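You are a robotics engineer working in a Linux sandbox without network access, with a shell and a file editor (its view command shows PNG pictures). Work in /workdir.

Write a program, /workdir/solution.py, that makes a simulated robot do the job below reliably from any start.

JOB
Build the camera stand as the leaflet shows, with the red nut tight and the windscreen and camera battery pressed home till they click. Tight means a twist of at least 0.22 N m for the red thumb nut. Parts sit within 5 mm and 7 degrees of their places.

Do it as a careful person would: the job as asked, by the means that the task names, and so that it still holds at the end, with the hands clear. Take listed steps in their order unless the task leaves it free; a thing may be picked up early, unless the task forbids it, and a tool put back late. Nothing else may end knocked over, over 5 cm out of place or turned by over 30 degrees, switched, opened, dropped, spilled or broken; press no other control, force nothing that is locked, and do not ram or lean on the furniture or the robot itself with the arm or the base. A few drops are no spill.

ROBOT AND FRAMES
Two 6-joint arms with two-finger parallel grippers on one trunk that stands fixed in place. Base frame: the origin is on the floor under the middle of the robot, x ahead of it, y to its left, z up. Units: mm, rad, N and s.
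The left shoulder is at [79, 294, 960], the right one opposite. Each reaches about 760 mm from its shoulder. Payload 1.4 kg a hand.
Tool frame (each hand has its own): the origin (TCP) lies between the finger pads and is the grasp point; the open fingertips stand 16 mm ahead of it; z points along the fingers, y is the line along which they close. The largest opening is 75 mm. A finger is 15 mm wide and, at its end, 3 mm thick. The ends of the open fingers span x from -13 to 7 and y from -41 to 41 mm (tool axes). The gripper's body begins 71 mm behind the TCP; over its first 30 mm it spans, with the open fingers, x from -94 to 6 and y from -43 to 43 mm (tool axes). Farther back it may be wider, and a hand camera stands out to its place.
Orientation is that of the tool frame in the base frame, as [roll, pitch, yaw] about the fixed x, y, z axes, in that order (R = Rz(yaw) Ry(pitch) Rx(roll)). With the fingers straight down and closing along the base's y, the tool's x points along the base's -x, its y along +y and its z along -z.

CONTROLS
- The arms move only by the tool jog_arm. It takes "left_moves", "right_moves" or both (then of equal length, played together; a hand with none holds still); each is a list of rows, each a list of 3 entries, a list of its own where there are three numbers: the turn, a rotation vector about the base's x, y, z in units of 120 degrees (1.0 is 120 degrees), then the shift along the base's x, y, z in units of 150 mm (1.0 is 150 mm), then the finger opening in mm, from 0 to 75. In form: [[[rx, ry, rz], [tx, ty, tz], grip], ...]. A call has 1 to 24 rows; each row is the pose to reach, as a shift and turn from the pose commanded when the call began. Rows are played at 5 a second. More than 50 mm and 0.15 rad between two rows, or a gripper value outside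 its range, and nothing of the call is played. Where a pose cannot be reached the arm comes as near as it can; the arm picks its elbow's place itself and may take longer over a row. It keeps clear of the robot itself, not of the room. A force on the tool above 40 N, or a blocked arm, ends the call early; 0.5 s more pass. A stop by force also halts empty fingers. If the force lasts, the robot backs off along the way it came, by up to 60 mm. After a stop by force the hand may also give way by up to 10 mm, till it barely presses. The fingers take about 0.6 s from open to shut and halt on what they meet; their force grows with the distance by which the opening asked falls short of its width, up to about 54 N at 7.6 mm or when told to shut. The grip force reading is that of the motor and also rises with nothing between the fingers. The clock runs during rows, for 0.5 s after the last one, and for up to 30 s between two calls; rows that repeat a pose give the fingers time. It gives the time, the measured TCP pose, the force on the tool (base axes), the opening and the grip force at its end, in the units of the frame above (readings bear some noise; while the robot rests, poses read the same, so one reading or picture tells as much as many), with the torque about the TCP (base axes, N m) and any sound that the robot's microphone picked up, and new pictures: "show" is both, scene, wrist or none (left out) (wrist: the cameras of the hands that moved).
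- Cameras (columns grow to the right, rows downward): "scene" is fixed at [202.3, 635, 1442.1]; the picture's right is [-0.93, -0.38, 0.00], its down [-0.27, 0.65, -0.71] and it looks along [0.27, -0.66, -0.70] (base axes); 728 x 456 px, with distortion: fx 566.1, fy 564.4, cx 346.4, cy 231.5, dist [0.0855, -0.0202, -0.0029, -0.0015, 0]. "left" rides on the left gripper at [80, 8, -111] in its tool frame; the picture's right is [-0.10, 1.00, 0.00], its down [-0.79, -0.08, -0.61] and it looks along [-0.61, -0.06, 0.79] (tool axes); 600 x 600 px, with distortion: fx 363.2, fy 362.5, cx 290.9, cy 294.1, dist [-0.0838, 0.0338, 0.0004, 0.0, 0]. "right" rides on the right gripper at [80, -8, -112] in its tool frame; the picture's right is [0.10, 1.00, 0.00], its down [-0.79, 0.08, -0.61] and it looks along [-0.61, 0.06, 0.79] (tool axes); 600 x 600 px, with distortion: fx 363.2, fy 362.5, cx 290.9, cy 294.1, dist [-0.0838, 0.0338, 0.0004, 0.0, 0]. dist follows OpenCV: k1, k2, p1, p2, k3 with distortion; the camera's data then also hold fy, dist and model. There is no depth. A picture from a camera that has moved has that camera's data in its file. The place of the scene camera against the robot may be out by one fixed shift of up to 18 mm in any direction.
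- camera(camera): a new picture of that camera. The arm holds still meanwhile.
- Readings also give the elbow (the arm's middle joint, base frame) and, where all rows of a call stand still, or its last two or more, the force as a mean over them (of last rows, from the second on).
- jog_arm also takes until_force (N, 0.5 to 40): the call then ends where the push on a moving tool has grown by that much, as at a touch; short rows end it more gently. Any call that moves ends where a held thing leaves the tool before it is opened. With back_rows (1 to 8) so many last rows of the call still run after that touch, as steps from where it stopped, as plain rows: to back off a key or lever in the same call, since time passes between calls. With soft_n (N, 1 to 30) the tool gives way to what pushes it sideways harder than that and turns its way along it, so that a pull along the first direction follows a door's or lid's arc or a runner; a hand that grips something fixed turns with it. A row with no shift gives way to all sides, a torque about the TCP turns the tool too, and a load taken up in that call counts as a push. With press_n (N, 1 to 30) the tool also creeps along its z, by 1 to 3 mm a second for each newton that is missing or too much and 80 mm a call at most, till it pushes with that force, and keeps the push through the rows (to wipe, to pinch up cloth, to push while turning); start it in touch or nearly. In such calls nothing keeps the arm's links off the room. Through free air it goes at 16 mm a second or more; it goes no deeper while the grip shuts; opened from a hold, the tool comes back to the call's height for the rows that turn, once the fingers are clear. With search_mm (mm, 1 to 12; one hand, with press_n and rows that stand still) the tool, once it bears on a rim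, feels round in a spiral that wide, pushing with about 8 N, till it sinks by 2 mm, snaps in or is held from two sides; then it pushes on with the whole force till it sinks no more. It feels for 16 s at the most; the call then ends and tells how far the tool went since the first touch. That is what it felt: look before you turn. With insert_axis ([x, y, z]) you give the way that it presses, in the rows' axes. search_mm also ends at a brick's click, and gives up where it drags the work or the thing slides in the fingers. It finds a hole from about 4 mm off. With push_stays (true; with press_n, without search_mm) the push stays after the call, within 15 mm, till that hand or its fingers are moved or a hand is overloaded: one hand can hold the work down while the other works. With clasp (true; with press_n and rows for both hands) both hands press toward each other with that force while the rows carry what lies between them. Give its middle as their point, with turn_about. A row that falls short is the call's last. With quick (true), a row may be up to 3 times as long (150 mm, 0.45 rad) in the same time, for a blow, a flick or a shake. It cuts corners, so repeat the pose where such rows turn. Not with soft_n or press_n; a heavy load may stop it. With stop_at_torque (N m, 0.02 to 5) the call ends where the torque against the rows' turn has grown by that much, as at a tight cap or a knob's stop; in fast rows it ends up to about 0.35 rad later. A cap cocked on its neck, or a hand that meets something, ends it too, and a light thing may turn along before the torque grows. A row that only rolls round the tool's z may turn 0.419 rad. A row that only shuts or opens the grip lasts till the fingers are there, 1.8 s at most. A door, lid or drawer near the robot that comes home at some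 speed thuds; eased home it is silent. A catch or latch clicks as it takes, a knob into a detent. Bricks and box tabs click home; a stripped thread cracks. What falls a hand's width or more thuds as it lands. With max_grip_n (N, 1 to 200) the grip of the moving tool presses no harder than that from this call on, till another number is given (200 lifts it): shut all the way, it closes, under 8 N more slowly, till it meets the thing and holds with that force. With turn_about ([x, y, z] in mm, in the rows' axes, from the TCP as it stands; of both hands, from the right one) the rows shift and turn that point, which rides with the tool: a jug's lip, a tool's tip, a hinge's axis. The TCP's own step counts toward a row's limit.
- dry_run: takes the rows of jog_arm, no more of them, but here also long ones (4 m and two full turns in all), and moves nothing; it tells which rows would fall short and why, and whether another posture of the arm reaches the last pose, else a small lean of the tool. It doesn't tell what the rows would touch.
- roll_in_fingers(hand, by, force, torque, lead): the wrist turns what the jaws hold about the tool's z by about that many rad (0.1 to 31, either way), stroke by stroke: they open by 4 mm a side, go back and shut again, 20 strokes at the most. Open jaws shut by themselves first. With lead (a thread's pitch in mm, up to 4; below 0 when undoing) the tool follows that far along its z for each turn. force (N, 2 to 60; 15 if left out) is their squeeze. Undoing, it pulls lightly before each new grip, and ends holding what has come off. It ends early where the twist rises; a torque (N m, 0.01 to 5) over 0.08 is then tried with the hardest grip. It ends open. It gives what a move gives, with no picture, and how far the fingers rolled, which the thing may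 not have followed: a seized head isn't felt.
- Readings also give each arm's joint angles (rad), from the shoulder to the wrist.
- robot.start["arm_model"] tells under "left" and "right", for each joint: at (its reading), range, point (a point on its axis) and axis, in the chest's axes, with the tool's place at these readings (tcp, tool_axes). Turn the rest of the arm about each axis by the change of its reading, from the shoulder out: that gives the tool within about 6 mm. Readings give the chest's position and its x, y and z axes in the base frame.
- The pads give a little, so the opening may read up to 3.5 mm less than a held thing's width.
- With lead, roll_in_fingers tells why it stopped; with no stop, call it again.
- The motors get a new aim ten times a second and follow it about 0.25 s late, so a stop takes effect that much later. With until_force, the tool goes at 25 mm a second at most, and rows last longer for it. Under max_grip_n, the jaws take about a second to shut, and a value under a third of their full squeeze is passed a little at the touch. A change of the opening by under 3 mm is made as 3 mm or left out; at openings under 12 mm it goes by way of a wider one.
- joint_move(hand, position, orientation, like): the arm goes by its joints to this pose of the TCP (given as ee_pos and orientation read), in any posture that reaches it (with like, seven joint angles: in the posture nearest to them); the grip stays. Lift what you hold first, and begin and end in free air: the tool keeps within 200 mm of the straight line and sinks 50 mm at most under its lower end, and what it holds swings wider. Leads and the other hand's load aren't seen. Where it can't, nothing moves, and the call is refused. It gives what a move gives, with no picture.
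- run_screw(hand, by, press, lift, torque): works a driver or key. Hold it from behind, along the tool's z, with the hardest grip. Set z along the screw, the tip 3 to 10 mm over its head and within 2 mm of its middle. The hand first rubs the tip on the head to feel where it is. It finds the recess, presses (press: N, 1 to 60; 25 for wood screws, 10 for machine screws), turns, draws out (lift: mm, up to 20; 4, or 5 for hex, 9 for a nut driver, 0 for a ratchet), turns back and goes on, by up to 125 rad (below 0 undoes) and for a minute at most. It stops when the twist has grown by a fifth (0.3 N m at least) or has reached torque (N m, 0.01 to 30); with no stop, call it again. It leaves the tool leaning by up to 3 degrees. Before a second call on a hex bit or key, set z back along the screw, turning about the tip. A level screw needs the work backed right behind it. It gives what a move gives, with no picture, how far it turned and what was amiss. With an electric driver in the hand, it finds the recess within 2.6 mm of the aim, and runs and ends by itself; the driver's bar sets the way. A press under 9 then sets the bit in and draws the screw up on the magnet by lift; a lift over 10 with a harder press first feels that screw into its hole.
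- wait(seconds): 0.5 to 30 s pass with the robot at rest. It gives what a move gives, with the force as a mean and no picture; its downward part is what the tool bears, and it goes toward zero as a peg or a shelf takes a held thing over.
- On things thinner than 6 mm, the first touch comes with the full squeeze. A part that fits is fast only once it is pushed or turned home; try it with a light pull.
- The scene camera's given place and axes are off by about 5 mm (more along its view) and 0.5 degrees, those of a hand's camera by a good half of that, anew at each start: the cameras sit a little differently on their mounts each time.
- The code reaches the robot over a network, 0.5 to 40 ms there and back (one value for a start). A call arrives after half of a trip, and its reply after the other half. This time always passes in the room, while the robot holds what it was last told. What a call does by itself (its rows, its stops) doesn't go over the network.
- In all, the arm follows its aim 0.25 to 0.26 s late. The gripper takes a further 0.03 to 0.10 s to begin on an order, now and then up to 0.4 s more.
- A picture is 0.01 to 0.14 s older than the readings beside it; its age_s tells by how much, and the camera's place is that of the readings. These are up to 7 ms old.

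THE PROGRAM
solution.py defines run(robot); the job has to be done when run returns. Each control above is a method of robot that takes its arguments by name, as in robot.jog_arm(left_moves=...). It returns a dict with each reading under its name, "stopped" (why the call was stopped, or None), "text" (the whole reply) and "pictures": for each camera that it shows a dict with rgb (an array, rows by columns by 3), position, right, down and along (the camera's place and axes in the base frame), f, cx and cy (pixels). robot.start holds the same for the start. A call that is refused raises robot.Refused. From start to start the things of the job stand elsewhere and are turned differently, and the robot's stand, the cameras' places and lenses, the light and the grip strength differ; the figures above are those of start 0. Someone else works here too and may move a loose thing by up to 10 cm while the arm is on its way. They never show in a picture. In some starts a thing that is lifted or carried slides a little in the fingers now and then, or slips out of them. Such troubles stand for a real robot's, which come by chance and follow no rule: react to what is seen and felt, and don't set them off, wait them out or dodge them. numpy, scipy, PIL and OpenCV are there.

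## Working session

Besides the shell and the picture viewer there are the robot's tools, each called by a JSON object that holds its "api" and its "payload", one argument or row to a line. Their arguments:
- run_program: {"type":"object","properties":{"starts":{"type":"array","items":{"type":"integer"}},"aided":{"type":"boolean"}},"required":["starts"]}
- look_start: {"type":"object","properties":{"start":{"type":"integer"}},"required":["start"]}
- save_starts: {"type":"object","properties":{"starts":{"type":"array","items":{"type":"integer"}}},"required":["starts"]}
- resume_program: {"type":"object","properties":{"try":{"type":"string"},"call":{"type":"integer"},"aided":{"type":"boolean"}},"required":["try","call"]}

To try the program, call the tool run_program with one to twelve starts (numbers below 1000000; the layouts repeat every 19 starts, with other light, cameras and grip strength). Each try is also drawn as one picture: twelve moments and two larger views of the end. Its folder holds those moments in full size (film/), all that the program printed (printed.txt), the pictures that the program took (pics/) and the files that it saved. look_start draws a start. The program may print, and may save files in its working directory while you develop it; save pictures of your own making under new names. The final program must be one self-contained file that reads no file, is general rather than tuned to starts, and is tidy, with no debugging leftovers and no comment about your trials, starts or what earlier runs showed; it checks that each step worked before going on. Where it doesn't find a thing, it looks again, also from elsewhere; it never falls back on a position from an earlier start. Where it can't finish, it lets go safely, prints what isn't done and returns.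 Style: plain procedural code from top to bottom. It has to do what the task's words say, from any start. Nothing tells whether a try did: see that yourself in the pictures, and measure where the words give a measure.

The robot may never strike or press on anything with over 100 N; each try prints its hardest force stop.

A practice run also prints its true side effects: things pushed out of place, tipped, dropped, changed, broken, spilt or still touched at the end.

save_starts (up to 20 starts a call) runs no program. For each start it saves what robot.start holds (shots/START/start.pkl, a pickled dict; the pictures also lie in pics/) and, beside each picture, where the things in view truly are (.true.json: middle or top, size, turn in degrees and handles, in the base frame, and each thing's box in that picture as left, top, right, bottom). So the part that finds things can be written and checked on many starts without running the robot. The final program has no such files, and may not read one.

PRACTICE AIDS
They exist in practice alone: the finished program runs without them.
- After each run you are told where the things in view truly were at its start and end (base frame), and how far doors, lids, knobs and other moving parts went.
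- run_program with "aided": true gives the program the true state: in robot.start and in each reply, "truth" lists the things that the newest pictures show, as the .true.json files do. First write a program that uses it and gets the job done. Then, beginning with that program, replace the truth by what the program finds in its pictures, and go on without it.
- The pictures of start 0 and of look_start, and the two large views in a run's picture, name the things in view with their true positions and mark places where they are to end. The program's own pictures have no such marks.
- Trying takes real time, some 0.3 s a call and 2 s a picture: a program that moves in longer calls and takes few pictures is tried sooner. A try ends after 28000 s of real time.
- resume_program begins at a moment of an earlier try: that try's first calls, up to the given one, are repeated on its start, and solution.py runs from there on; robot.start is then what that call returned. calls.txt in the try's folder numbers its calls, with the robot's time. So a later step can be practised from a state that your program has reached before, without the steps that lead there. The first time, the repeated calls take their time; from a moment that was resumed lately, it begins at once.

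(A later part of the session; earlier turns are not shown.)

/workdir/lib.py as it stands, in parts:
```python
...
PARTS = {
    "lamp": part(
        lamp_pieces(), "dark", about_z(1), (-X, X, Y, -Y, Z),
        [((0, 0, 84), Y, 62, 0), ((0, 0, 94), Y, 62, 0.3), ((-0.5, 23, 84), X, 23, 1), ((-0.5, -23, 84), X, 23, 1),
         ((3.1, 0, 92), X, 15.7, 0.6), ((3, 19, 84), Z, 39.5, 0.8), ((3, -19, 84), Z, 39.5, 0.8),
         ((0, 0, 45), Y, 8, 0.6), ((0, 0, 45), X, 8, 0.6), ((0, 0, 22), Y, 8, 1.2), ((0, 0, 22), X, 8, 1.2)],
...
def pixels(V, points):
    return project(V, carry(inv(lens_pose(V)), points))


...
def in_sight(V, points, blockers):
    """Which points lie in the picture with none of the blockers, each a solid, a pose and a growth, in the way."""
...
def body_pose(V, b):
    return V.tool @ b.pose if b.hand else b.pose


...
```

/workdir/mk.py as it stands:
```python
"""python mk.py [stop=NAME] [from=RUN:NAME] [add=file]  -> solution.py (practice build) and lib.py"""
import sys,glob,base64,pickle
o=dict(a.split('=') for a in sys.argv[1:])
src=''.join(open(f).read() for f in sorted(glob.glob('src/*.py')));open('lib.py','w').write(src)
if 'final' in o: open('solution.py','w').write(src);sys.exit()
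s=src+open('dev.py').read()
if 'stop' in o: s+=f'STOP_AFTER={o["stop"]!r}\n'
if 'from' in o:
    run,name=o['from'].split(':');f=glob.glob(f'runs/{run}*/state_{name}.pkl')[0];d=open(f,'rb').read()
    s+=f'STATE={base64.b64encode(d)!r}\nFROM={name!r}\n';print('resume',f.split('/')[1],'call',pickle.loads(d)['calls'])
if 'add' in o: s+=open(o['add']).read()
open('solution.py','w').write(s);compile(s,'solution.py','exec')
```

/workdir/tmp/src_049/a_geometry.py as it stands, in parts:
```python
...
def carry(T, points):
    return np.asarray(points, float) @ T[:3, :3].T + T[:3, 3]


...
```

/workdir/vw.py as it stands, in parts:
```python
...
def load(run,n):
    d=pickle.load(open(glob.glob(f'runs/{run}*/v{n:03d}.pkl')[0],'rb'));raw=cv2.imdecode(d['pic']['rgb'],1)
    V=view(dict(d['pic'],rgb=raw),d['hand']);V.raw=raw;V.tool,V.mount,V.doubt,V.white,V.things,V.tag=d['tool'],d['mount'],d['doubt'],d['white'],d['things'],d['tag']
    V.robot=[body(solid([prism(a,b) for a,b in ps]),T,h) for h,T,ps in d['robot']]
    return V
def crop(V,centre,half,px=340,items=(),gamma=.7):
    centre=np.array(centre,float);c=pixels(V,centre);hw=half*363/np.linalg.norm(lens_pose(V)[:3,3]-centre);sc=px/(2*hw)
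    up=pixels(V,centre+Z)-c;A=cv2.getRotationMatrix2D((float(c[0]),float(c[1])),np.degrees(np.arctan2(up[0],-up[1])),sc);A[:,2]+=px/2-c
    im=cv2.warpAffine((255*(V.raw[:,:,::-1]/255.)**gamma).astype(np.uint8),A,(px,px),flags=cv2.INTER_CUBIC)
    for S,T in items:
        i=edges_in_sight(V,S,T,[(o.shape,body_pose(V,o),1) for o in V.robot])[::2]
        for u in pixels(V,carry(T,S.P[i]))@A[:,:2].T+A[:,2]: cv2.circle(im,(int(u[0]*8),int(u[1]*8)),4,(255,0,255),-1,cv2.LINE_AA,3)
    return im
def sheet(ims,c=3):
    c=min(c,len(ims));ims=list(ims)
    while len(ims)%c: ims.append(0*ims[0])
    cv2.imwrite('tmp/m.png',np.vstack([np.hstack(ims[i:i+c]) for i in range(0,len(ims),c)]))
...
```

{"api": "run_program", "payload": {
  "starts": [142,143,144,145,146,147,148,149,150,151,152,153]
}}

```text
start 142: the program ran to its end; ended at 1049 s after 407 calls; force stops 0; side effects: none; picture: runs/049_start142/film.png
truly, at the start (base frame, mm): silver post middle [553.0, 325.0, 839.0], turned -90.0 degrees; blue camera arm middle [458.0, 424.0, 755.0], turned -87.0 degrees; black camera middle [308.0, -7.0, 774.0], turned -172.0 degrees; small lamp middle [591.0, 236.0, 757.0], turned 168.0 degrees; white diffuser middle [478.0, -105.0, 770.0], turned -90.0 degrees; silver microphone middle [568.0, -120.0, 789.0], turned -90.0 degrees; red thumb nut middle [278.0, 290.0, 751.0], turned -15.0 degrees; yellow camera battery middle [616.0, -120.0, 751.0], turned -18.0 degrees; orange windscreen middle [410.0, 292.0, 759.0], turned 68.0 degrees; stand plate middle [448.0, 150.0, 767.0], turned -90.0 degrees; grey kit board middle [458.0, 150.0, 755.0], turned -90.0 degrees
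truly, at the end (base frame, mm): blue camera arm middle [463.0, 150.0, 923.0], turned -91.0 degrees; black camera middle [428.0, 150.0, 933.0], turned -90.0 degrees; small lamp middle [510.0, 226.0, 805.0], turned -91.0 degrees; white diffuser middle [503.0, 226.0, 845.0], turned -91.0 degrees; silver microphone middle [510.0, 74.0, 797.0], turned -59.0 degrees; red thumb nut middle [507.0, 150.0, 939.0], turned -33.0 degrees; yellow camera battery middle [428.0, 150.0, 959.0], turned 90.0 degrees; orange windscreen middle [510.0, 74.0, 836.0], turned 127.0 degrees; stand plate middle [448.0, 150.0, 767.0], turned -90.0 degrees; grey kit board middle [458.0, 150.0, 755.0], turned -90.0 degrees
The camera stand is built.

start 143: the program ran to its end; ended at 990 s after 407 calls; force stops 0; side effects: none; picture: runs/049_start143/film.png
truly, at the start (base frame, mm): silver post middle [603.0, 175.0, 839.0], turned -90.0 degrees; blue camera arm middle [545.0, 308.0, 755.0], turned 39.0 degrees; black camera middle [355.0, 22.0, 774.0], turned -31.0 degrees; small lamp middle [629.0, -94.0, 757.0], turned -28.0 degrees; white diffuser middle [528.0, -255.0, 770.0], turned -90.0 degrees; silver microphone middle [618.0, -270.0, 789.0], turned -90.0 degrees; red thumb nut middle [455.0, 154.0, 756.0], turned -32.0 degrees; yellow camera battery middle [557.0, -272.0, 751.0], turned -179.0 degrees; orange windscreen middle [343.0, -166.0, 759.0], turned 153.0 degrees; stand plate middle [498.0, 0.0, 767.0], turned -90.0 degrees; grey kit board middle [508.0, 0.0, 755.0], turned -90.0 degrees
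truly, at the end (base frame, mm): silver post middle [559.0, 0.0, 847.0], turned -90.0 degrees; blue camera arm middle [512.0, 0.0, 923.0], turned -91.0 degrees; black camera middle [477.0, 0.0, 933.0], turned -91.0 degrees; small lamp middle [559.0, 76.0, 805.0], turned -91.0 degrees; white diffuser middle [552.0, 76.0, 845.0], turned -91.0 degrees; silver microphone middle [560.0, -76.0, 797.0], turned -90.0 degrees; red thumb nut middle [557.0, -1.0, 939.0], turned -6.0 degrees; yellow camera battery middle [476.0, 0.0, 960.0], turned 89.0 degrees; orange windscreen middle [560.0, -76.0, 836.0], turned 165.0 degrees
The camera stand is built.

start 144: the program ran to its end; ended at 1003 s after 410 calls; force stops 0; side effects: none; picture: runs/049_start144/film.png
truly, at the start (base frame, mm): silver post middle [553.0, 225.0, 839.0], turned -90.0 degrees; blue camera arm middle [560.0, 320.0, 755.0], turned 32.0 degrees; black camera middle [358.0, -115.0, 776.0], turned -90.0 degrees; small lamp middle [596.0, -117.0, 757.0], turned 179.0 degrees; white diffuser middle [478.0, -205.0, 770.0], turned -90.0 degrees; silver microphone middle [568.0, -220.0, 789.0], turned -90.0 degrees; red thumb nut middle [497.0, 200.0, 756.0], turned 76.0 degrees; yellow camera battery middle [429.0, -294.0, 746.0], turned -158.0 degrees; orange windscreen middle [276.0, 48.0, 757.0], turned -135.0 degrees; stand plate middle [448.0, 50.0, 767.0], turned -90.0 degrees; grey kit board middle [458.0, 50.0, 755.0], turned -90.0 degrees
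truly, at the end (base frame, mm): silver post middle [509.0, 49.0, 847.0], turned -90.0 degrees; blue camera arm middle [463.0, 49.0, 923.0], turned -90.0 degrees; black camera middle [427.0, 49.0, 933.0], turned -90.0 degrees; small lamp middle [510.0, 126.0, 805.0], turned -92.0 degrees; white diffuser middle [503.0, 126.0, 845.0], turned -93.0 degrees; silver microphone middle [510.0, -26.0, 797.0], turned -46.0 degrees; red thumb nut middle [507.0, 49.0, 939.0], turned 68.0 degrees; yellow camera battery middle [427.0, 49.0, 960.0], turned -91.0 degrees; orange windscreen middle [510.0, -26.0, 836.0], turned 149.0 degrees
[366] the battery is not where it was
The camera stand is built.

start 145: the program ran to its end; ended at 987 s after 386 calls; force stops 0; side effects: none; picture: runs/049_start145/film.png
truly, at the start (base frame, mm): silver post middle [503.0, 225.0, 839.0], turned -90.0 degrees; blue camera arm middle [398.0, 335.0, 755.0], turned 9.0 degrees; black camera middle [246.0, -10.0, 774.0], turned -141.0 degrees; small lamp middle [508.0, -55.0, 776.0], turned -30.0 degrees; white diffuser middle [428.0, -205.0, 770.0], turned -90.0 degrees; silver microphone middle [518.0, -220.0, 789.0], turned -90.0 degrees; red thumb nut middle [279.0, 202.0, 756.0], turned 75.0 degrees; yellow camera battery middle [263.0, -133.0, 751.0], turned -70.0 degrees; orange windscreen middle [226.0, -71.0, 757.0], turned -137.0 degrees; stand plate middle [398.0, 50.0, 767.0], turned -90.0 degrees; grey kit board middle [408.0, 50.0, 755.0], turned -90.0 degrees; stand leaflet middle [698.0, 11.0, 873.0], turned -88.0 degrees
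truly, at the end (base frame, mm): silver post middle [459.0, 50.0, 847.0], turned -90.0 degrees; blue camera arm middle [413.0, 51.0, 923.0], turned -90.0 degrees; black camera middle [377.0, 52.0, 933.0], turned -90.0 degrees; small lamp middle [460.0, 126.0, 805.0], turned -92.0 degrees; white diffuser middle [453.0, 126.0, 845.0], turned -92.0 degrees; silver microphone middle [460.0, -26.0, 797.0], turned -86.0 degrees; yellow camera battery middle [377.0, 52.0, 959.0], turned -91.0 degrees; orange windscreen middle [460.0, -26.0, 836.0], turned 156.0 degrees
The camera stand is built.

start 146: the program ran to its end; ended at 1030 s after 434 calls; force stops 0; side effects: none; picture: runs/049_start146/film.png
truly, at the start (base frame, mm): silver post middle [603.0, 125.0, 839.0], turned -90.0 degrees; blue camera arm middle [464.0, 147.0, 755.0], turned -103.0 degrees; black camera middle [354.0, -7.0, 774.0], turned -121.0 degrees; small lamp middle [567.0, -206.0, 756.0], turned -175.0 degrees; white diffuser middle [528.0, -305.0, 770.0], turned -90.0 degrees; silver microphone middle [618.0, -320.0, 789.0], turned -90.0 degrees; red thumb nut middle [330.0, -142.0, 754.0], turned 84.0 degrees; yellow camera battery middle [448.0, -375.0, 748.0], turned 73.0 degrees; orange windscreen middle [468.0, -191.0, 759.0], turned -13.0 degrees
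truly, at the end (base frame, mm): silver post middle [559.0, -50.0, 847.0], turned -90.0 degrees; blue camera arm middle [513.0, -50.0, 923.0], turned -91.0 degrees; black camera middle [477.0, -50.0, 933.0], turned -91.0 degrees; small lamp middle [559.0, 26.0, 805.0], turned -89.0 degrees; white diffuser middle [553.0, 25.0, 845.0], turned -89.0 degrees; silver microphone middle [560.0, -126.0, 797.0], turned -90.0 degrees; red thumb nut middle [557.0, -50.0, 939.0], turned -24.0 degrees; yellow camera battery middle [477.0, -50.0, 960.0], turned 89.0 degrees; orange windscreen middle [560.0, -126.0, 836.0], turned 179.0 degrees
[325] the camera does not show in the left hand
[339] the camera is not where it was
The camera stand is built.

start 147: the program ran to its end; ended at 883 s after 371 calls; force stops 0; side effects: none; picture: runs/049_start147/film.png
truly, at the start (base frame, mm): silver post middle [603.0, 275.0, 839.0], turned -90.0 degrees; blue camera arm middle [523.0, 285.0, 755.0], turned -179.0 degrees; black camera middle [364.0, 96.0, 774.0], turned -60.0 degrees; small lamp middle [564.0, -78.0, 757.0], turned -155.0 degrees; white diffuser middle [528.0, -155.0, 770.0], turned -90.0 degrees; silver microphone middle [618.0, -170.0, 789.0], turned -90.0 degrees; red thumb nut middle [345.0, 242.0, 756.0], turned 16.0 degrees; yellow camera battery middle [419.0, -192.0, 751.0], turned 81.0 degrees; orange windscreen middle [368.0, 170.0, 759.0], turned 129.0 degrees; stand plate middle [498.0, 100.0, 767.0], turned -90.0 degrees; grey kit board middle [508.0, 100.0, 755.0], turned -90.0 degrees
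truly, at the end (base frame, mm): silver post middle [559.0, 100.0, 847.0], turned -90.0 degrees; blue camera arm middle [513.0, 100.0, 923.0], turned -91.0 degrees; black camera middle [477.0, 101.0, 933.0], turned -91.0 degrees; small lamp middle [559.0, 176.0, 805.0], turned -88.0 degrees; white diffuser middle [553.0, 175.0, 845.0], turned -88.0 degrees; silver microphone middle [560.0, 24.0, 797.0], turned -88.0 degrees; red thumb nut middle [557.0, 100.0, 939.0], turned 20.0 degrees; yellow camera battery middle [477.0, 101.0, 960.0], turned 90.0 degrees; orange windscreen middle [560.0, 24.0, 836.0], turned 45.0 degrees
The camera stand is built.

start 148: the program ran to its end; ended at 938 s after 394 calls; force stops 0; side effects: none; picture: runs/049_start148/film.png
truly, at the start (base frame, mm): silver post middle [553.0, 225.0, 839.0], turned -90.0 degrees; blue camera arm middle [547.0, 338.0, 755.0], turned -91.0 degrees; black camera middle [358.0, -115.0, 776.0], turned -90.0 degrees; small lamp middle [589.0, -63.0, 757.0], turned -123.0 degrees; white diffuser middle [478.0, -205.0, 770.0], turned -90.0 degrees; silver microphone middle [568.0, -220.0, 789.0], turned -90.0 degrees; red thumb nut middle [453.0, 203.0, 756.0], turned 37.0 degrees; yellow camera battery middle [358.0, -306.0, 746.0], turned -145.0 degrees; orange windscreen middle [303.0, -38.0, 759.0], turned -49.0 degrees; stand plate middle [448.0, 50.0, 767.0], turned -90.0 degrees; grey kit board middle [458.0, 50.0, 755.0], turned -90.0 degrees
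truly, at the end (base frame, mm): silver post middle [509.0, 50.0, 847.0], turned -90.0 degrees; blue camera arm middle [463.0, 51.0, 923.0], turned -90.0 degrees; black camera middle [427.0, 51.0, 933.0], turned -91.0 degrees; small lamp middle [509.0, 126.0, 805.0], turned -91.0 degrees; white diffuser middle [503.0, 127.0, 845.0], turned -91.0 degrees; silver microphone middle [510.0, -26.0, 797.0], turned -44.0 degrees; red thumb nut middle [507.0, 50.0, 939.0], turned -10.0 degrees; yellow camera battery middle [427.0, 51.0, 959.0], turned -91.0 degrees; orange windscreen middle [510.0, -26.0, 836.0], turned 66.0 degrees
The camera stand is built.

start 149: the program ran to its end; ended at 977 s after 416 calls; force stops 0; side effects: none; picture: runs/049_start149/film.png
truly, at the start (base frame, mm): silver post middle [553.0, 175.0, 839.0], turned -90.0 degrees; blue camera arm middle [547.0, 283.0, 755.0], turned 97.0 degrees; black camera middle [292.0, 21.0, 774.0], turned -178.0 degrees; small lamp middle [581.0, -177.0, 757.0], turned -176.0 degrees; white diffuser middle [478.0, -255.0, 770.0], turned -90.0 degrees; silver microphone middle [568.0, -270.0, 789.0], turned -90.0 degrees; red thumb nut middle [417.0, 138.0, 756.0], turned -88.0 degrees; yellow camera battery middle [426.0, -234.0, 751.0], turned -35.0 degrees; orange windscreen middle [401.0, -142.0, 759.0], turned -19.0 degrees; stand plate middle [448.0, 0.0, 767.0], turned -90.0 degrees; grey kit board middle [458.0, 0.0, 755.0], turned -90.0 degrees
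truly, at the end (base frame, mm): silver post middle [509.0, 0.0, 847.0], turned -90.0 degrees; blue camera arm middle [463.0, 0.0, 923.0], turned -90.0 degrees; black camera middle [427.0, 0.0, 933.0], turned -90.0 degrees; small lamp middle [510.0, 76.0, 805.0], turned -90.0 degrees; white diffuser middle [503.0, 76.0, 845.0], turned -90.0 degrees; silver microphone middle [510.0, -76.0, 797.0], turned -78.0 degrees; red thumb nut middle [507.0, 0.0, 939.0], turned -107.0 degrees; yellow camera battery middle [427.0, 0.0, 959.0], turned -90.0 degrees; orange windscreen middle [510.0, -76.0, 836.0], turned 150.0 degrees
[133] the windscreen is not where it was
The camera stand is built.

start 150: the program ran to its end; ended at 1144 s after 468 calls; force stops 0; side effects: none; picture: runs/049_start150/film.png
truly, at the start (base frame, mm): silver post middle [553.0, 125.0, 839.0], turned -90.0 degrees; blue camera arm middle [497.0, 185.0, 755.0], turned 0.0 degrees; black camera middle [289.0, 42.0, 774.0], turned 11.0 degrees; small lamp middle [578.0, -230.0, 757.0], turned 177.0 degrees; white diffuser middle [478.0, -305.0, 770.0], turned -90.0 degrees; silver microphone middle [568.0, -320.0, 789.0], turned -90.0 degrees; red thumb nut middle [302.0, 101.0, 756.0], turned -36.0 degrees; yellow camera battery middle [565.0, -387.0, 746.0], turned 90.0 degrees; orange windscreen middle [459.0, -222.0, 759.0], turned 148.0 degrees
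truly, at the end (base frame, mm): silver post middle [509.0, -50.0, 847.0], turned -90.0 degrees; blue camera arm middle [463.0, -50.0, 923.0], turned -91.0 degrees; black camera middle [428.0, -49.0, 933.0], turned -91.0 degrees; small lamp middle [510.0, 26.0, 805.0], turned -90.0 degrees; white diffuser middle [503.0, 26.0, 845.0], turned -90.0 degrees; silver microphone middle [510.0, -126.0, 797.0], turned -86.0 degrees; red thumb nut middle [507.0, -50.0, 939.0], turned -3.0 degrees; yellow camera battery middle [427.0, -49.0, 959.0], turned -92.0 degrees; orange windscreen middle [510.0, -126.0, 836.0], turned 46.0 degrees
[399] the battery is not where it was
The camera stand is built.

start 151: the program ran to its end; ended at 1050 s after 414 calls; force stops 0; side effects: none; picture: runs/049_start151/film.png
truly, at the start (base frame, mm): silver post middle [603.0, 175.0, 839.0], turned -90.0 degrees; blue camera arm middle [504.0, 239.0, 755.0], turned 155.0 degrees; black camera middle [372.0, -71.0, 774.0], turned -18.0 degrees; small lamp middle [638.0, 65.0, 757.0], turned -23.0 degrees; white diffuser middle [528.0, -255.0, 770.0], turned -90.0 degrees; silver microphone middle [618.0, -270.0, 789.0], turned -90.0 degrees; red thumb nut middle [542.0, 138.0, 756.0], turned -102.0 degrees; yellow camera battery middle [478.0, -209.0, 751.0], turned 34.0 degrees; orange windscreen middle [361.0, -173.0, 759.0], turned 150.0 degrees
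truly, at the end (base frame, mm): silver post middle [559.0, 0.0, 847.0], turned -90.0 degrees; blue camera arm middle [513.0, 1.0, 923.0], turned -91.0 degrees; black camera middle [477.0, 1.0, 933.0], turned -91.0 degrees; small lamp middle [559.0, 76.0, 805.0], turned -91.0 degrees; white diffuser middle [553.0, 76.0, 845.0], turned -91.0 degrees; silver microphone middle [560.0, -76.0, 797.0], turned -73.0 degrees; red thumb nut middle [557.0, 0.0, 939.0], turned -98.0 degrees; yellow camera battery middle [477.0, 1.0, 959.0], turned 88.0 degrees; orange windscreen middle [560.0, -76.0, 836.0], turned 70.0 degrees
The camera stand is built.

start 152: the program ran to its end; ended at 1149 s after 436 calls; force stops 0; side effects: none; picture: runs/049_start152/film.png
truly, at the start (base frame, mm): silver post middle [603.0, 175.0, 839.0], turned -90.0 degrees; blue camera arm middle [506.0, 303.0, 755.0], turned -9.0 degrees; black camera middle [357.0, 54.0, 774.0], turned 93.0 degrees; small lamp middle [638.0, -52.0, 757.0], turned 3.0 degrees; white diffuser middle [528.0, -255.0, 770.0], turned -90.0 degrees; silver microphone middle [618.0, -270.0, 789.0], turned -90.0 degrees; red thumb nut middle [419.0, 189.0, 756.0], turned -26.0 degrees; yellow camera battery middle [570.0, -352.0, 746.0], turned -163.0 degrees; orange windscreen middle [337.0, -110.0, 760.0], turned -77.0 degrees; stand plate middle [498.0, 0.0, 767.0], turned -90.0 degrees; grey kit board middle [508.0, 0.0, 755.0], turned -90.0 degrees
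truly, at the end (base frame, mm): silver post middle [559.0, 0.0, 847.0], turned -90.0 degrees; blue camera arm middle [513.0, 0.0, 923.0], turned -90.0 degrees; black camera middle [477.0, 0.0, 933.0], turned -90.0 degrees; small lamp middle [560.0, 76.0, 805.0], turned -91.0 degrees; white diffuser middle [553.0, 76.0, 845.0], turned -91.0 degrees; silver microphone middle [560.0, -76.0, 797.0], turned -83.0 degrees; red thumb nut middle [557.0, 0.0, 939.0], turned -70.0 degrees; yellow camera battery middle [477.0, 0.0, 959.0], turned 89.0 degrees; orange windscreen middle [560.0, -76.0, 836.0], turned 154.0 degrees
[34] the lamp slipped out of the right hand
The camera stand is built.

start 153: the program ran to its end; ended at 1018 s after 406 calls; force stops 0; side effects: none; picture: runs/049_start153/film.png
truly, at the start (base frame, mm): silver post middle [553.0, 175.0, 839.0], turned -90.0 degrees; blue camera arm middle [508.0, 363.0, 753.0], turned -172.0 degrees; black camera middle [395.0, -182.0, 775.0], turned -6.0 degrees; small lamp middle [587.0, -120.0, 757.0], turned 35.0 degrees; white diffuser middle [478.0, -255.0, 770.0], turned -90.0 degrees; silver microphone middle [568.0, -270.0, 789.0], turned -90.0 degrees; red thumb nut middle [304.0, 15.0, 756.0], turned 109.0 degrees; yellow camera battery middle [455.0, -325.0, 748.0], turned -77.0 degrees; orange windscreen middle [314.0, -86.0, 759.0], turned -120.0 degrees; stand plate middle [448.0, 0.0, 767.0], turned -90.0 degrees; grey kit board middle [458.0, 0.0, 755.0], turned -90.0 degrees
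truly, at the end (base frame, mm): silver post middle [509.0, 0.0, 847.0], turned -90.0 degrees; blue camera arm middle [463.0, 0.0, 923.0], turned -90.0 degrees; black camera middle [428.0, 1.0, 933.0], turned -90.0 degrees; small lamp middle [509.0, 76.0, 805.0], turned -92.0 degrees; silver microphone middle [510.0, -76.0, 797.0], turned -89.0 degrees; red thumb nut middle [507.0, 0.0, 939.0], turned 124.0 degrees; yellow camera battery middle [428.0, 1.0, 959.0], turned 89.0 degrees; orange windscreen middle [510.0, -76.0, 836.0], turned 80.0 degrees
The camera stand is built.
```

```bash
cd /workdir && for d in runs/049_*; do echo "$(basename $d) snaps $(grep -c 'heard: snap' $d/log.txt) thud $(grep -c 'thud' $d/log.txt) twist $(grep twist $d/log.txt | tail -1 | awk '{print $4}') looks $(grep -c look_at $d/log.txt) changed $(grep -c 'changed True' $d/log.txt) $(grep END $d/log.txt | cut -d] -f2)"; done; ls runs/049_start153/film | tail -4; python - <<'E'
import cv2,glob,numpy as np
ims=[]
for s in (142,145,153):
    im=cv2.imread(f'runs/049_start{s}/film.png');print(im.shape)
    ims.append(im)
E
```

```text
049_start142 snaps 2 thud 0 twist 0.52 looks 2 changed 1  END real 1391 s
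049_start143 snaps 2 thud 0 twist 0.65 looks 1 changed 0  END real 1171 s
049_start144 snaps 2 thud 0 twist 0.60 looks 4 changed 0  END real 1225 s
049_start145 snaps 2 thud 0 twist 0.51 looks 2 changed 0  END real 1360 s
049_start146 snaps 2 thud 0 twist 0.54 looks 6 changed 1  END real 1248 s
049_start147 snaps 2 thud 0 twist 0.62 looks 1 changed 1  END real 1019 s
049_start148 snaps 2 thud 0 twist 0.60 looks 2 changed 0  END real 1108 s
049_start149 snaps 2 thud 0 twist 0.56 looks 4 changed 1  END real 1165 s
049_start150 snaps 2 thud 0 twist 0.51 looks 4 changed 0  END real 1450 s
049_start151 snaps 2 thud 0 twist 0.58 looks 1 changed 1  END real 1465 s
049_start152 snaps 2 thud 0 twist 0.60 looks 7 changed 1  END real 1438 s
049_start153 snaps 2 thud 0 twist 0.52 looks 2 changed 1  END real 1197 s
08_516s.png
09_651s.png
10_899s.png
11_1018s.png
(1000, 1280, 3)
(1000, 1280, 3)
(1000, 1280, 3)
```

View /workdir/runs/049_start153/film.png

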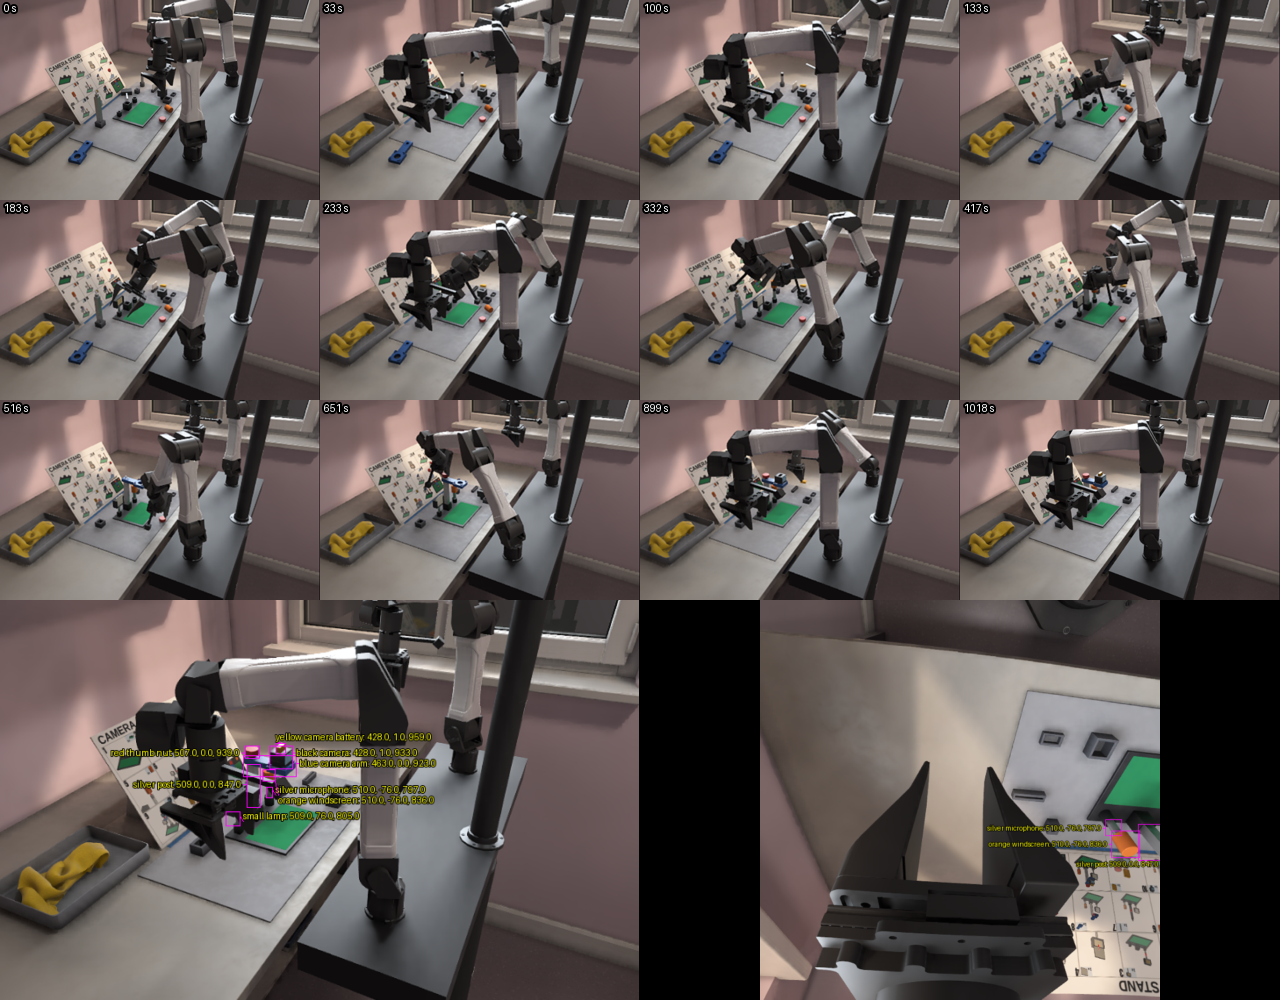

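```bash
cd /workdir && grep -h "changed True" runs/049_*/log.txt | cut -c1-110; cat > t.py <<'E'
from vw import *
ims=[]
for tag,name in (('049_start153','diffuser'),('049_start142','post'),('049_start145','nut')):
    N=len(glob.glob(f'runs/{tag}/v*.pkl'));got=0
    for n in range(N,N-25,-1):
        V=load(tag,n);T=V.things[name][2];S=PARTS[name];u=pixels(V,carry(T,S.middle))
        if (np.abs(u-300)<260).all() and in_sight(V,carry(T,S.middle)[None],[(o.shape,body_pose(V,o),1) for o in V.robot]).all():
            ims.append(crop(V,carry(T,S.middle),100,330));got+=1;print(tag,n,N)
            if got==2: break
sheet(ims,3)
E
python t.py; cat src/a_geometry.py | head -120
```

```text
[124 277s] make_sure windscreen [0, 0] [-1.0, 1.0] calls 4 changed True
[114 250s] make_sure windscreen [0, 0] [-1.0, 1.0] calls 3 changed True
[123 266s] make_sure windscreen [0, 0] [-1.0, 1.0] calls 4 changed True
[142 313s] make_sure windscreen [0, 0] [-1.0, 1.0, -1.0, 1.0] calls 2 changed True
[130 286s] make_sure windscreen [0, 0] [-1.0, 1.0] calls 3 changed True
[360 990s] make_sure camera [1339, 1339, 922, 868] [1.0, -1.0] calls 2 changed True
[119 281s] make_sure windscreen [0, 0] [-1.0, 1.0] calls 3 changed True
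049_start153 114 115
049_start153 100 115
049_start142 115 116
049_start142 113 116
049_start145 117 117
049_start145 116 117
"""Builds the camera stand of the leaflet with two arms and their hand cameras.

All planning is done in the kit frame: its origin lies on the kit board under the middle of the
stand plate, x points to the sockets and z up. Poses are 4 x 4 matrices, lengths are in mm.
"""
from copy import copy
from functools import cache
from itertools import product
from types import SimpleNamespace

import cv2
import numpy as np
from scipy.linalg import block_diag
from scipy.spatial.transform import Rotation

HANDS = ("left", "right")
OTHER = {"left": "right", "right": "left"}
SIDE = {"left": 1, "right": -1}
X, Y, Z = np.eye(3)


class Trouble(Exception):
    """A step did not go as it should."""


# ---------------------------------------------------------------- poses

def frame(p=(0, 0, 0), R=None):
    T = np.eye(4)
    T[:3, 3] = p
    if R is not None:
        T[:3, :3] = R
    return T


def inv(T):
    return np.linalg.inv(T)


def carry(T, points):
    return np.asarray(points, float) @ T[:3, :3].T + T[:3, 3]


def turn(rotvec):
    return cv2.Rodrigues(np.asarray(rotvec, float))[0]


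def rotvec(T):
    return Rotation.from_matrix(T[:3, :3]).as_rotvec()


def spin(axis, degrees):
    return frame(R=turn(np.radians(degrees) * np.asarray(axis, float)))


def unit(v):
    return v / np.maximum(np.linalg.norm(v, axis=-1, keepdims=True), 1e-12)


def nudge(T, step):
    """T after a shift and a turn along its own axes."""
    return T @ frame(step[:3], turn(step[3:6]))


def gap(A, B):
    """The step that nudges A to B."""
    D = inv(A) @ B
    return np.r_[D[:3, 3], rotvec(D)]


def shove(T, step):
    """T after a shift and a turn about its origin along the outer axes."""
    return frame(T[:3, 3] + step[:3], turn(step[3:6]) @ T[:3, :3])


def apart(A, B):
    """The step that shoves A to B."""
    return np.r_[B[:3, 3] - A[:3, 3], rotvec(B[:3, :3] @ A[:3, :3].T)]


def raised(T, height):
    return frame(height * Z) @ T


def size(step):
    """Length in mm and angle in degrees of a step."""
    return np.linalg.norm(step[:3]), np.degrees(np.linalg.norm(step[3:6]))


def alike(poses, T, mm, degrees):
    return ((np.linalg.norm(poses[:, :3, 3] - T[:3, 3], axis=1) < mm)
            & ((poses[:, :3, :3] * T[:3, :3]).sum((1, 2)) > 1 + 2 * np.cos(np.radians(degrees))))


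# ---------------------------------------------------------------- shapes made of convex pieces

def ring(radius, sides, z, at=(0, 0)):
    a = (np.arange(sides) + 0.5) * 2 * np.pi / sides
    return np.c_[at[0] + radius * np.cos(a), at[1] + radius * np.sin(a), np.full(sides, z)]


def rect(x0, x1, y0, y1, z):
    return np.array([[x0, y0, z], [x1, y0, z], [x1, y1, z], [x0, y1, z]], float)


def square(hx, hy, z, at=(0, 0)):
    return rect(at[0] - hx, at[0] + hx, at[1] - hy, at[1] + hy, z)


def upright(x, hy, z0, z1):
    return np.array([[x, -hy, z0], [x, hy, z0], [x, hy, z1], [x, -hy, z1]], float)


def prism(low, high):
    """A convex solid between two outlines. An edge is its two ends and its two faces' normals."""
    low2, high2, n = np.roll(low, -1, 0), np.roll(high, -1, 0), len(low)
    caps = [np.cross(o[1] - o[0], o[2] - o[0]) for o in (low, high)]
    normals = unit(np.vstack([np.cross(high2 - low, high - low2)] + caps))
    on = np.vstack([(low + low2 + high + high2) / 4, low[0], high[0]])
    normals *= np.sign(((on - (low.mean(0) + high.mean(0)) / 2) * normals).sum(1))[:, None]
```

View /workdir/tmp/m.png

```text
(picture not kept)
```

```bash
cd /workdir && cat src/e_hands.py src/f_motion.py
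```

```text
# ---------------------------------------------------------------- where the hands truly are

# An arm's errors: offsets of its joints, their sag, the kit's place against the arm, and the joints' play.
OFFSETS, SAG, STAND, PLAY = slice(0, 6), slice(6, 12), slice(12, 18), slice(18, 24)
USUAL_ERRORS = np.r_[np.zeros(6), np.radians([0, 0.55, 0.15, 0.45, 0, 0]), np.zeros(12)]
ERROR_SIZES = np.r_[np.radians([1, 1.2, 1.2, 2.5, 2.5, 2.5]), np.radians([0.01, 0.3, 0.3, 0.4, 0.3, 0.1]),
                    12, 12, 7, np.radians([0.3, 0.3, 2]), np.radians([0.05, 0.08, 0.08, 0.15, 0.15, 0.15])]
BACKLASH = np.radians(0.09)
PICTURE_ERROR = np.diag(np.r_[0.25, 0.25, 0.25, np.radians([0.05, 0.05, 0.05])] ** 2)


def new_hand(name, reading):
    hand = SimpleNamespace(name=name, errors=USUAL_ERRORS, doubt=np.diag(ERROR_SIZES ** 2), kit=None, mount=None,
                           mount_share=-1, white=None, grip=WIDEST, load=None, held_width=0, leans=False, shunned=[])
    take_reading(hand, reading)
    hand.aim, hand.q_seen = hand.read, hand.q
    return hand


def take_reading(hand, reading):
    hand.read = frame(reading[hand.name + "_ee_pos"],
                      Rotation.from_euler("xyz", reading[hand.name + "_orientation"]).as_matrix())
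    hand.q = backward(hand.name, hand.read)[0]
    hand.width = max(reading[hand.name + "_width"], 0)
    hand.force = np.array(reading.get(hand.name + "_mean force", reading[hand.name + "_wrist_force"]))
    hand.torque = np.array(reading[hand.name + "_wrist_torque"])


def play_left(hand, q):
    """The share of the joints' play, as last seen, that still holds at these angles."""
    return np.exp(-np.abs(q - hand.q_seen) / 0.25)


def joint_errors(hand, q, errors):
    T, joints = forward(hand.name, q)
    lever = (T @ [-40, 0, -110, 1])[:, None, :3] - joints[:, [0, 0, 1, 2, 3, 3]]
    left = np.cross(Z, unit(joints[:, 0] - [60, 300 * SIDE[hand.name], 960]))
    axes = np.stack([0 * left, left, left, left, np.cross(left, unit(joints[:, 3] - joints[:, 2])), T[:, :3, 2]], 1)
    moments = (np.cross(Z, lever) * axes).sum(2) / [1, 400, 300, 150, 100, 10]
    return errors[..., OFFSETS] + errors[..., SAG] * moments + errors[..., PLAY] * play_left(hand, q)


def kit_pose(hand):
    """The kit frame in the base frame, as this arm finds it."""
    return nudge(hand.kit, hand.errors[STAND])


def posture(hand):
    return hand.q + joint_errors(hand, hand.q, hand.errors)[0]


def tool_pose(hand):
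    return inv(kit_pose(hand)) @ forward(hand.name, posture(hand))[0][0]


def postures_for(hand, poses):
    return backward(hand.name, kit_pose(hand) @ poses)


def readings_for(hand, q):
    """The poses that are read when the arm truly has these postures."""
    first = q - joint_errors(hand, q, hand.errors)
    return forward(hand.name, q - joint_errors(hand, first, hand.errors))[0]


def expect(hand, V):
    """Gives a new view the pose that the arm's known errors lead one to expect, and its doubt."""
    keep = np.ones(24)
    keep[PLAY] = play_left(hand, hand.q)
    hand.errors, hand.q_seen = hand.errors * keep, hand.q
    hand.doubt = hand.doubt * np.outer(keep, keep) + np.diag((1 - keep ** 2) * ERROR_SIZES ** 2)
    trials = hand.errors + 1e-3 * np.diag(ERROR_SIZES)
    q = np.tile(hand.q, (24, 1))
    poses = forward(hand.name, q + joint_errors(hand, q, trials))[0]
    V.tool, V.mount = tool_pose(hand), hand.mount
    slopes = np.array([gap(V.tool, inv(nudge(hand.kit, e[STAND])) @ T) for e, T in zip(trials, poses)]).T
    slopes /= 1e-3 * ERROR_SIZES
    V.doubt = slopes @ hand.doubt @ slopes.T + np.outer(slopes[:, 0], slopes[:, 0]) * BACKLASH ** 2 + PICTURE_ERROR
    V.gain = hand.doubt @ slopes.T @ inv(V.doubt)


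def learn(hand, V):
    """Takes what a fitted view shows into the arm's errors."""
    hand.errors = hand.errors + V.gain @ V.went
    hand.doubt = hand.doubt - V.gain @ (V.doubt - V.left) @ V.gain.T
    V.doubt = V.left


def fit_mount(hand, V):
    """Finds where the camera sits on its hand from the outlines of the fingers, unless that is known better."""
    V = copy(V)
    V.tool, V.mount = inv(hand.read) @ V.given, np.eye(4)
    V.doubt = np.diag([3, 3, 5] + [0.004] * 3) ** 2
    fingers = [body(shape(f[:2]), frame(side * hand.width / 2 * Y)) for side, f in FINGERS.items()]
    for b in fingers:
        b.shape.sharp[:] = False
        b.shape.N1[b.shape.P[:, 2] < -45] = b.shape.N2[b.shape.P[:, 2] < -45] = 0
    for shift in sorted(product((0, -3, 3, -6, 6), (0, -3, 3, -6, 6), (0, -7, 7, -14, 14)), key=np.linalg.norm):
        trial = copy(V)
        settle([trial], fingers, (4, 3, 2, 2, 1.5, 1, 1, 0.7, 0.7), start=np.r_[shift, 0, 0, 0])
        share = np.mean([b.share for b in fingers])
        if share > hand.mount_share + 0.02:
            hand.mount, hand.mount_share = trial.tool, share


# ---------------------------------------------------------------- free room

SHELF = solid([box(-200, 163, -600, 600, 600, 872), box(-200, 135, -420, 420, 600, 925)])
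LINK_RADIUS = 48.0


def place_of(job, b):
    return tool_pose(job.hands[b.hand]) @ b.pose if b.hand else b.pose


def arm_solids(hand, q=None, opening=None, bare=False):
    """The gripper and the links of an arm, each with its pose in the kit frame."""
    T, joints = forward(hand.name, posture(hand) if q is None else q)
    back = inv(kit_pose(hand))
    links = solid([limb(a, b, LINK_RADIUS - 6) for a, b in zip(joints[0], joints[0, 1:])])
    return [(gripper(hand.width if opening is None else opening, bare), back @ T[0]), (links, back)]


def obstacles(job, hand, skip=(), other_arm=True):
    found = [(S, np.eye(4)) for S in (*FIXTURES, LEAFLET, TRAY)] + [(SHELF, inv(kit_pose(hand)))]
    found += [(b.shape, place_of(job, b)) for name, b in job.things.items()
              if name not in skip and b.hand != hand.name]
    return found + (arm_solids(job.hands[OTHER[hand.name]]) if other_arm else [])


def room(points, solids, cap=30.0, floor=True):
    """For each set of points, their least distance from the solids; the ground counts as a little farther."""
    flat = points.reshape(-1, 3)
    least = np.minimum(flat[:, 2] - ground(flat, 3) + 2.5, cap) if floor else np.full(len(flat), cap)
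    x, y, z = np.ascontiguousarray(flat.T)
    for S, pose in solids:
        corners = carry(pose, S.corners)
        low, high = corners.min(0) - cap, corners.max(0) + cap
        near = np.flatnonzero((x > low[0]) & (x < high[0]) & (y > low[1]) & (y < high[1])
                              & (z > low[2]) & (z < high[2]))
        if len(near):
            least[near] = np.minimum(least[near], distance(S, carry(inv(pose), flat[near])))
    return least.reshape(points.shape[:-1]).min(-1)


def spread_over(poses, points):
    return points @ poses[:, :3, :3].transpose(0, 2, 1) + poses[:, None, :3, 3]


def clearance(hand, q, solids, opening, load=None):
    """How near the arm comes to the solids in each posture."""
    T, joints = forward(hand.name, q)
    back = inv(kit_pose(hand))
    links = np.concatenate([np.linspace(joints[:, k], joints[:, k + 1], n, axis=1)[:, skip:]
                            for k, n, skip in ((0, 6, 3), (1, 7, 1), (2, 3, 1), (3, 2, 1))], 1)
    fingers = np.vstack([points + side * opening / 2 * Y for side, points in FINGER_SKIN.items()])
    least = np.minimum(room(spread_over(back @ T, fingers), solids),
                       room(spread_over(back @ T, PALM_SKIN), solids, 34) - 4)
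    if load is not None:
        least = np.minimum(least, room(spread_over(back @ T, load), solids))
    return np.minimum(least, room(carry(back, links), solids, 30 + LINK_RADIUS) - LINK_RADIUS)


def load_skin(job, hand):
    b = job.things.get(hand.load)
    return None if b is None else carry(b.pose, b.shape.skin[::3])


# ---------------------------------------------------------------- moving

def absorb(job, reply):
    for hand in job.hands.values():
        take_reading(hand, reply)
    job.heard += reply["text"].lower()


def play(job, hand, poses, may_stop=False, **options):
    """Sends the tool through poses, given as they are read. Tells whether it was stopped on the way."""
    poses = [T for a, b in zip([hand.aim, *poses], poses) for T in steps_to(a, apart(a, b), 45, 0.14)]
    for k in range(0, len(poses), 24):
        steps = [apart(hand.aim, T) for T in poses[k:k + 24]]
        rows = [[(s[3:] / np.radians(120)).tolist(), (s[:3] / 150).tolist(), float(hand.grip)] for s in steps]
        reply = job.robot.jog_arm(**{hand.name + "_moves": rows}, **options)
        absorb(job, reply)
        aim, short = poses[k:k + 24][-1], "out of reach" in reply["text"]
        bumped, hand.leans = "leant on" in reply["text"] and not hand.leans, "leant on" in reply["text"]
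        hand.aim = hand.read if reply["stopped"] or short and size(apart(hand.read, aim))[0] > 6 else aim
        if hand.load and hand.grip == 0 and lost_load(hand, reply):
            name, hand.load = hand.load, None
            forget(job, name)
            raise Trouble(f"the {name} slipped out of the {hand.name} hand")
        if reply["stopped"]:
            if may_stop:
                return True
            raise Trouble(f"the {hand.name} arm was stopped: {reply['stopped']}")
        if bumped or short and size(apart(hand.read, aim))[0] > (6 if "other arm" in reply["text"] else 20):
            raise Trouble(f"the {hand.name} arm does not get through")
    return False


def forget(job, name):
    """Strikes a part from those whose places are known, and notes where to look for it first."""
    job.lost[name] = place_of(job, job.things.pop(name))


def lost_load(hand, reply):
    return hand.width < min(2, hand.held_width / 3) or "left the" in str(reply["stopped"])


def steps_to(start, step, length, angle=0.1):
    count = int(max(size(step)[0] / length, np.linalg.norm(step[3:]) / angle)) + 1
    return [shove(start, step * k / count) for k in range(1, count + 1)]


def reading_at(hand, pose):
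    q = postures_for(hand, pose)
    if leeway(q)[0] < -0.06:
        raise Trouble(f"a pose is out of the {hand.name} arm's reach")
    return readings_for(hand, q)[0]


def glide(job, hand, pose, length=12.0, hold=1, **options):
    """Moves the tool in a straight line by as much as it is away from the pose."""
    poses = steps_to(hand.aim, apart(hand.read, reading_at(hand, pose)), length)
    return play(job, hand, poses + poses[-1:] * hold, **options)


def withdraw(job, hand, pose, length):
    """Glides to a pose or, at the end of its reach, as far toward it as the arm goes."""
    if leeway(postures_for(hand, pose))[0] > -0.05:
        glide(job, hand, pose, length)
    else:
        shift = kit_pose(hand)[:3, :3] @ apart(tool_pose(hand), pose)[:3]
        play(job, hand, steps_to(hand.aim, np.r_[shift, 0, 0, 0], length))


def home_in(job, hand, pose, tip):
    """Brings a point that rides with the tool onto its place against the joints' friction, each time from above."""
    goal, lever = reading_at(hand, pose), frame(tip)
    for gain in (0.9, 0.6, 0.5):
        error = apart(hand.read @ lever, goal @ lever)
        if np.linalg.norm(error[:2]) < 0.7 and abs(error[2]) < 2 and size(error)[1] < 1:
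            return
        aim = shove(hand.aim @ lever, gain * error) @ inv(lever)
        play(job, hand, steps_to(hand.aim, apart(hand.aim, raised(aim, 12)), 8)
             + [raised(aim, height) for height in (12, 9, 6, 4, 2.5, 1.5, 0.7, 0)])


def twists(hand, q, tip):
    """For each posture, the joints' torques (N mm) that one newton downward at the tip calls for."""
    q = np.atleast_2d(q)[:, None] + 1e-4 * np.eye(7, 6, -1)
    heights = (forward(hand.name, q.reshape(-1, 6))[0][:, 2] @ np.r_[tip, 1]).reshape(-1, 7)
    return (heights[:, :1] - heights[:, 1:]) / 1e-4


def leaning(hand, pose, tip, force):
    """The command that makes the soft joints press straight down at the tip while the tool is read at this pose."""
    q = backward(hand.name, pose)
    return forward(hand.name, q + force * twists(hand, q, tip) / STIFFNESS)[0][0]


def set_grip(job, hand, opening, **options):
    hand.grip = opening
    play(job, hand, [hand.aim] * 2, **options)


def between(hand, postures):
    """Closely spaced postures along straight lines in the joints, and how far along each one is."""
    q = [postures[0][None]]
    for a, b in zip(postures, postures[1:]):
        q.append(np.linspace(a, b, int(np.abs((b - a) * [650, 600, 450, 260, 220, 130]).max() / 14) + 2)[1:])
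    q = np.vstack(q)
    T = forward(hand.name, q)[0]
    shifts = np.linalg.norm(np.diff(T[:, :3, 3], axis=0), axis=1)
    turns = np.linalg.norm(np.diff(T[:, :3, :3], axis=0), axis=(1, 2)) / np.sqrt(2)
    return q, np.r_[0, np.cumsum(np.maximum(shifts, 300 * turns) + 1e-6)]


def detours(hand, start, goal):
    """Lists of postures to pass through, the plainest first."""
    def lifted(q, height):
        up = backward(hand.name, raised(forward(hand.name, q)[0][0], height))
        return up[0] if leeway(up)[0] > 0.03 else q - [0, height / 450, 0, 0, 0, 0]

    yield []
    heights = (0, 40, 90, 160, 240)
    for a, b in sorted(((a, b) for a in heights for b in heights), key=sum)[1:]:
        yield [lifted(start, a), lifted(goal, b)]
    chance = np.random.default_rng(0)
    for _ in range(120):
        middle = (start + goal) / 2 + chance.normal(size=6) * [0.4, 0.3, 0.3, 0.4, 0.4, 0.4] - [0, 0.45, 0, 0, 0, 0]
        yield [lifted(start, chance.choice(heights[:3])), middle, lifted(goal, chance.choice(heights[:3]))]


def travel(job, hand, pose, opening=None):
    """Takes the hand to a pose along a way that keeps clear of all that is known, slowly where it is close."""
    start, goal = posture(hand), postures_for(hand, pose)[0]
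    solids, load = obstacles(job, hand), load_skin(job, hand)
    opening = hand.grip if opening is None else opening
    wide, best = max(hand.width, opening), None
    for through in detours(hand, start, goal):
        if through and leeway(np.array(through)).min() < min(0, leeway(start[None])[0] - 0.01):
            continue
        q, along = between(hand, [start, *through, goal])
        free = clearance(hand, q, solids, wide, load)
        needed = np.minimum(20, np.minimum(free[0] - 1 + 0.2 * along, free[-1] - 1 + 0.2 * (along[-1] - along)))
        spare = (free - needed).min()
        if (free > np.minimum(needed - 8, 7)).all() and (best is None or spare > best[0]):
            best = spare, q, along, free
        if spare >= 0:
            break
    if best is None:
        hand.shunned += [pose] * 2
        raise Trouble(f"no free way for the {hand.name} arm")
    _, q, along, free = best
    marks = [0.0]
    while marks[-1] < along[-1]:
        near, gone, to_go = free[np.abs(along - marks[-1]) < 40].min(), marks[-1], along[-1] - marks[-1]
        marks.append(gone + min(np.clip(1.3 * near, 10, 36), 12 + 0.6 * gone, 6 + 0.5 * to_go))
    poses = readings_for(hand, np.array([np.interp(marks[1:], along, angles) for angles in q.T]).T)
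    slack = apart(hand.read, hand.aim)
    hand.grip = opening
    play(job, hand, [shove(T, slack * max(0, 0.8 - 0.2 * k)) for k, T in enumerate([*poses, *[poses[-1]] * 2])])
    hand.aim = shove(hand.aim, 0.3 * apart(hand.aim, hand.read))


def park(job, hand):
    """Takes the hand up and out to its own side."""
    rest = inv(kit_pose(hand)) @ frame((290, 420 * SIDE[hand.name], 1010)) @ spin(Y, 180)
    if size(apart(tool_pose(hand), rest))[0] > 30:
        travel(job, hand, rest)
```

```bash
cd /workdir && python mk.py final=1 && python lint.py; cp solution.py tmp/final_050.py; wc -l solution.py; awk 'length>120' solution.py | wc -l; grep -nE "open\(|pickle|imwrite|DEV|say\(|truth|start [0-9]|trial[s ]run|practice" solution.py; grep -n "print(" solution.py; grep -nE "^\s*#|  # " solution.py | grep -v -- "-----" | cut -c1-170; python -m pyflakes solution.py 2>&1 | head
```

```text
unused global run
attrs never read set()
no docstring []
2401 solution.py
0
1471:            print(f"while looking for the {name}: {trouble}")
2325:        print(f"{step.__name__}: {trouble}")
2401:    print("Not done: " + ", ".join(left) if left else "The camera stand is built.")
654:# An arm's errors: offsets of its joints, their sag, the kit's place against the arm, and the joints' play.
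1159:PLAIN = {"silver": 75, "white": 151}  # These are told from what lies round them, within so many pixels.
1482:# The least leeway in the joints (rad) and room (mm) for a grasp that is planned, and for one that is already made.
1773:# Spreads: by about how many mm and degrees a part may differ from where it is thought to be.
python3.13: No module named pyflakes
```

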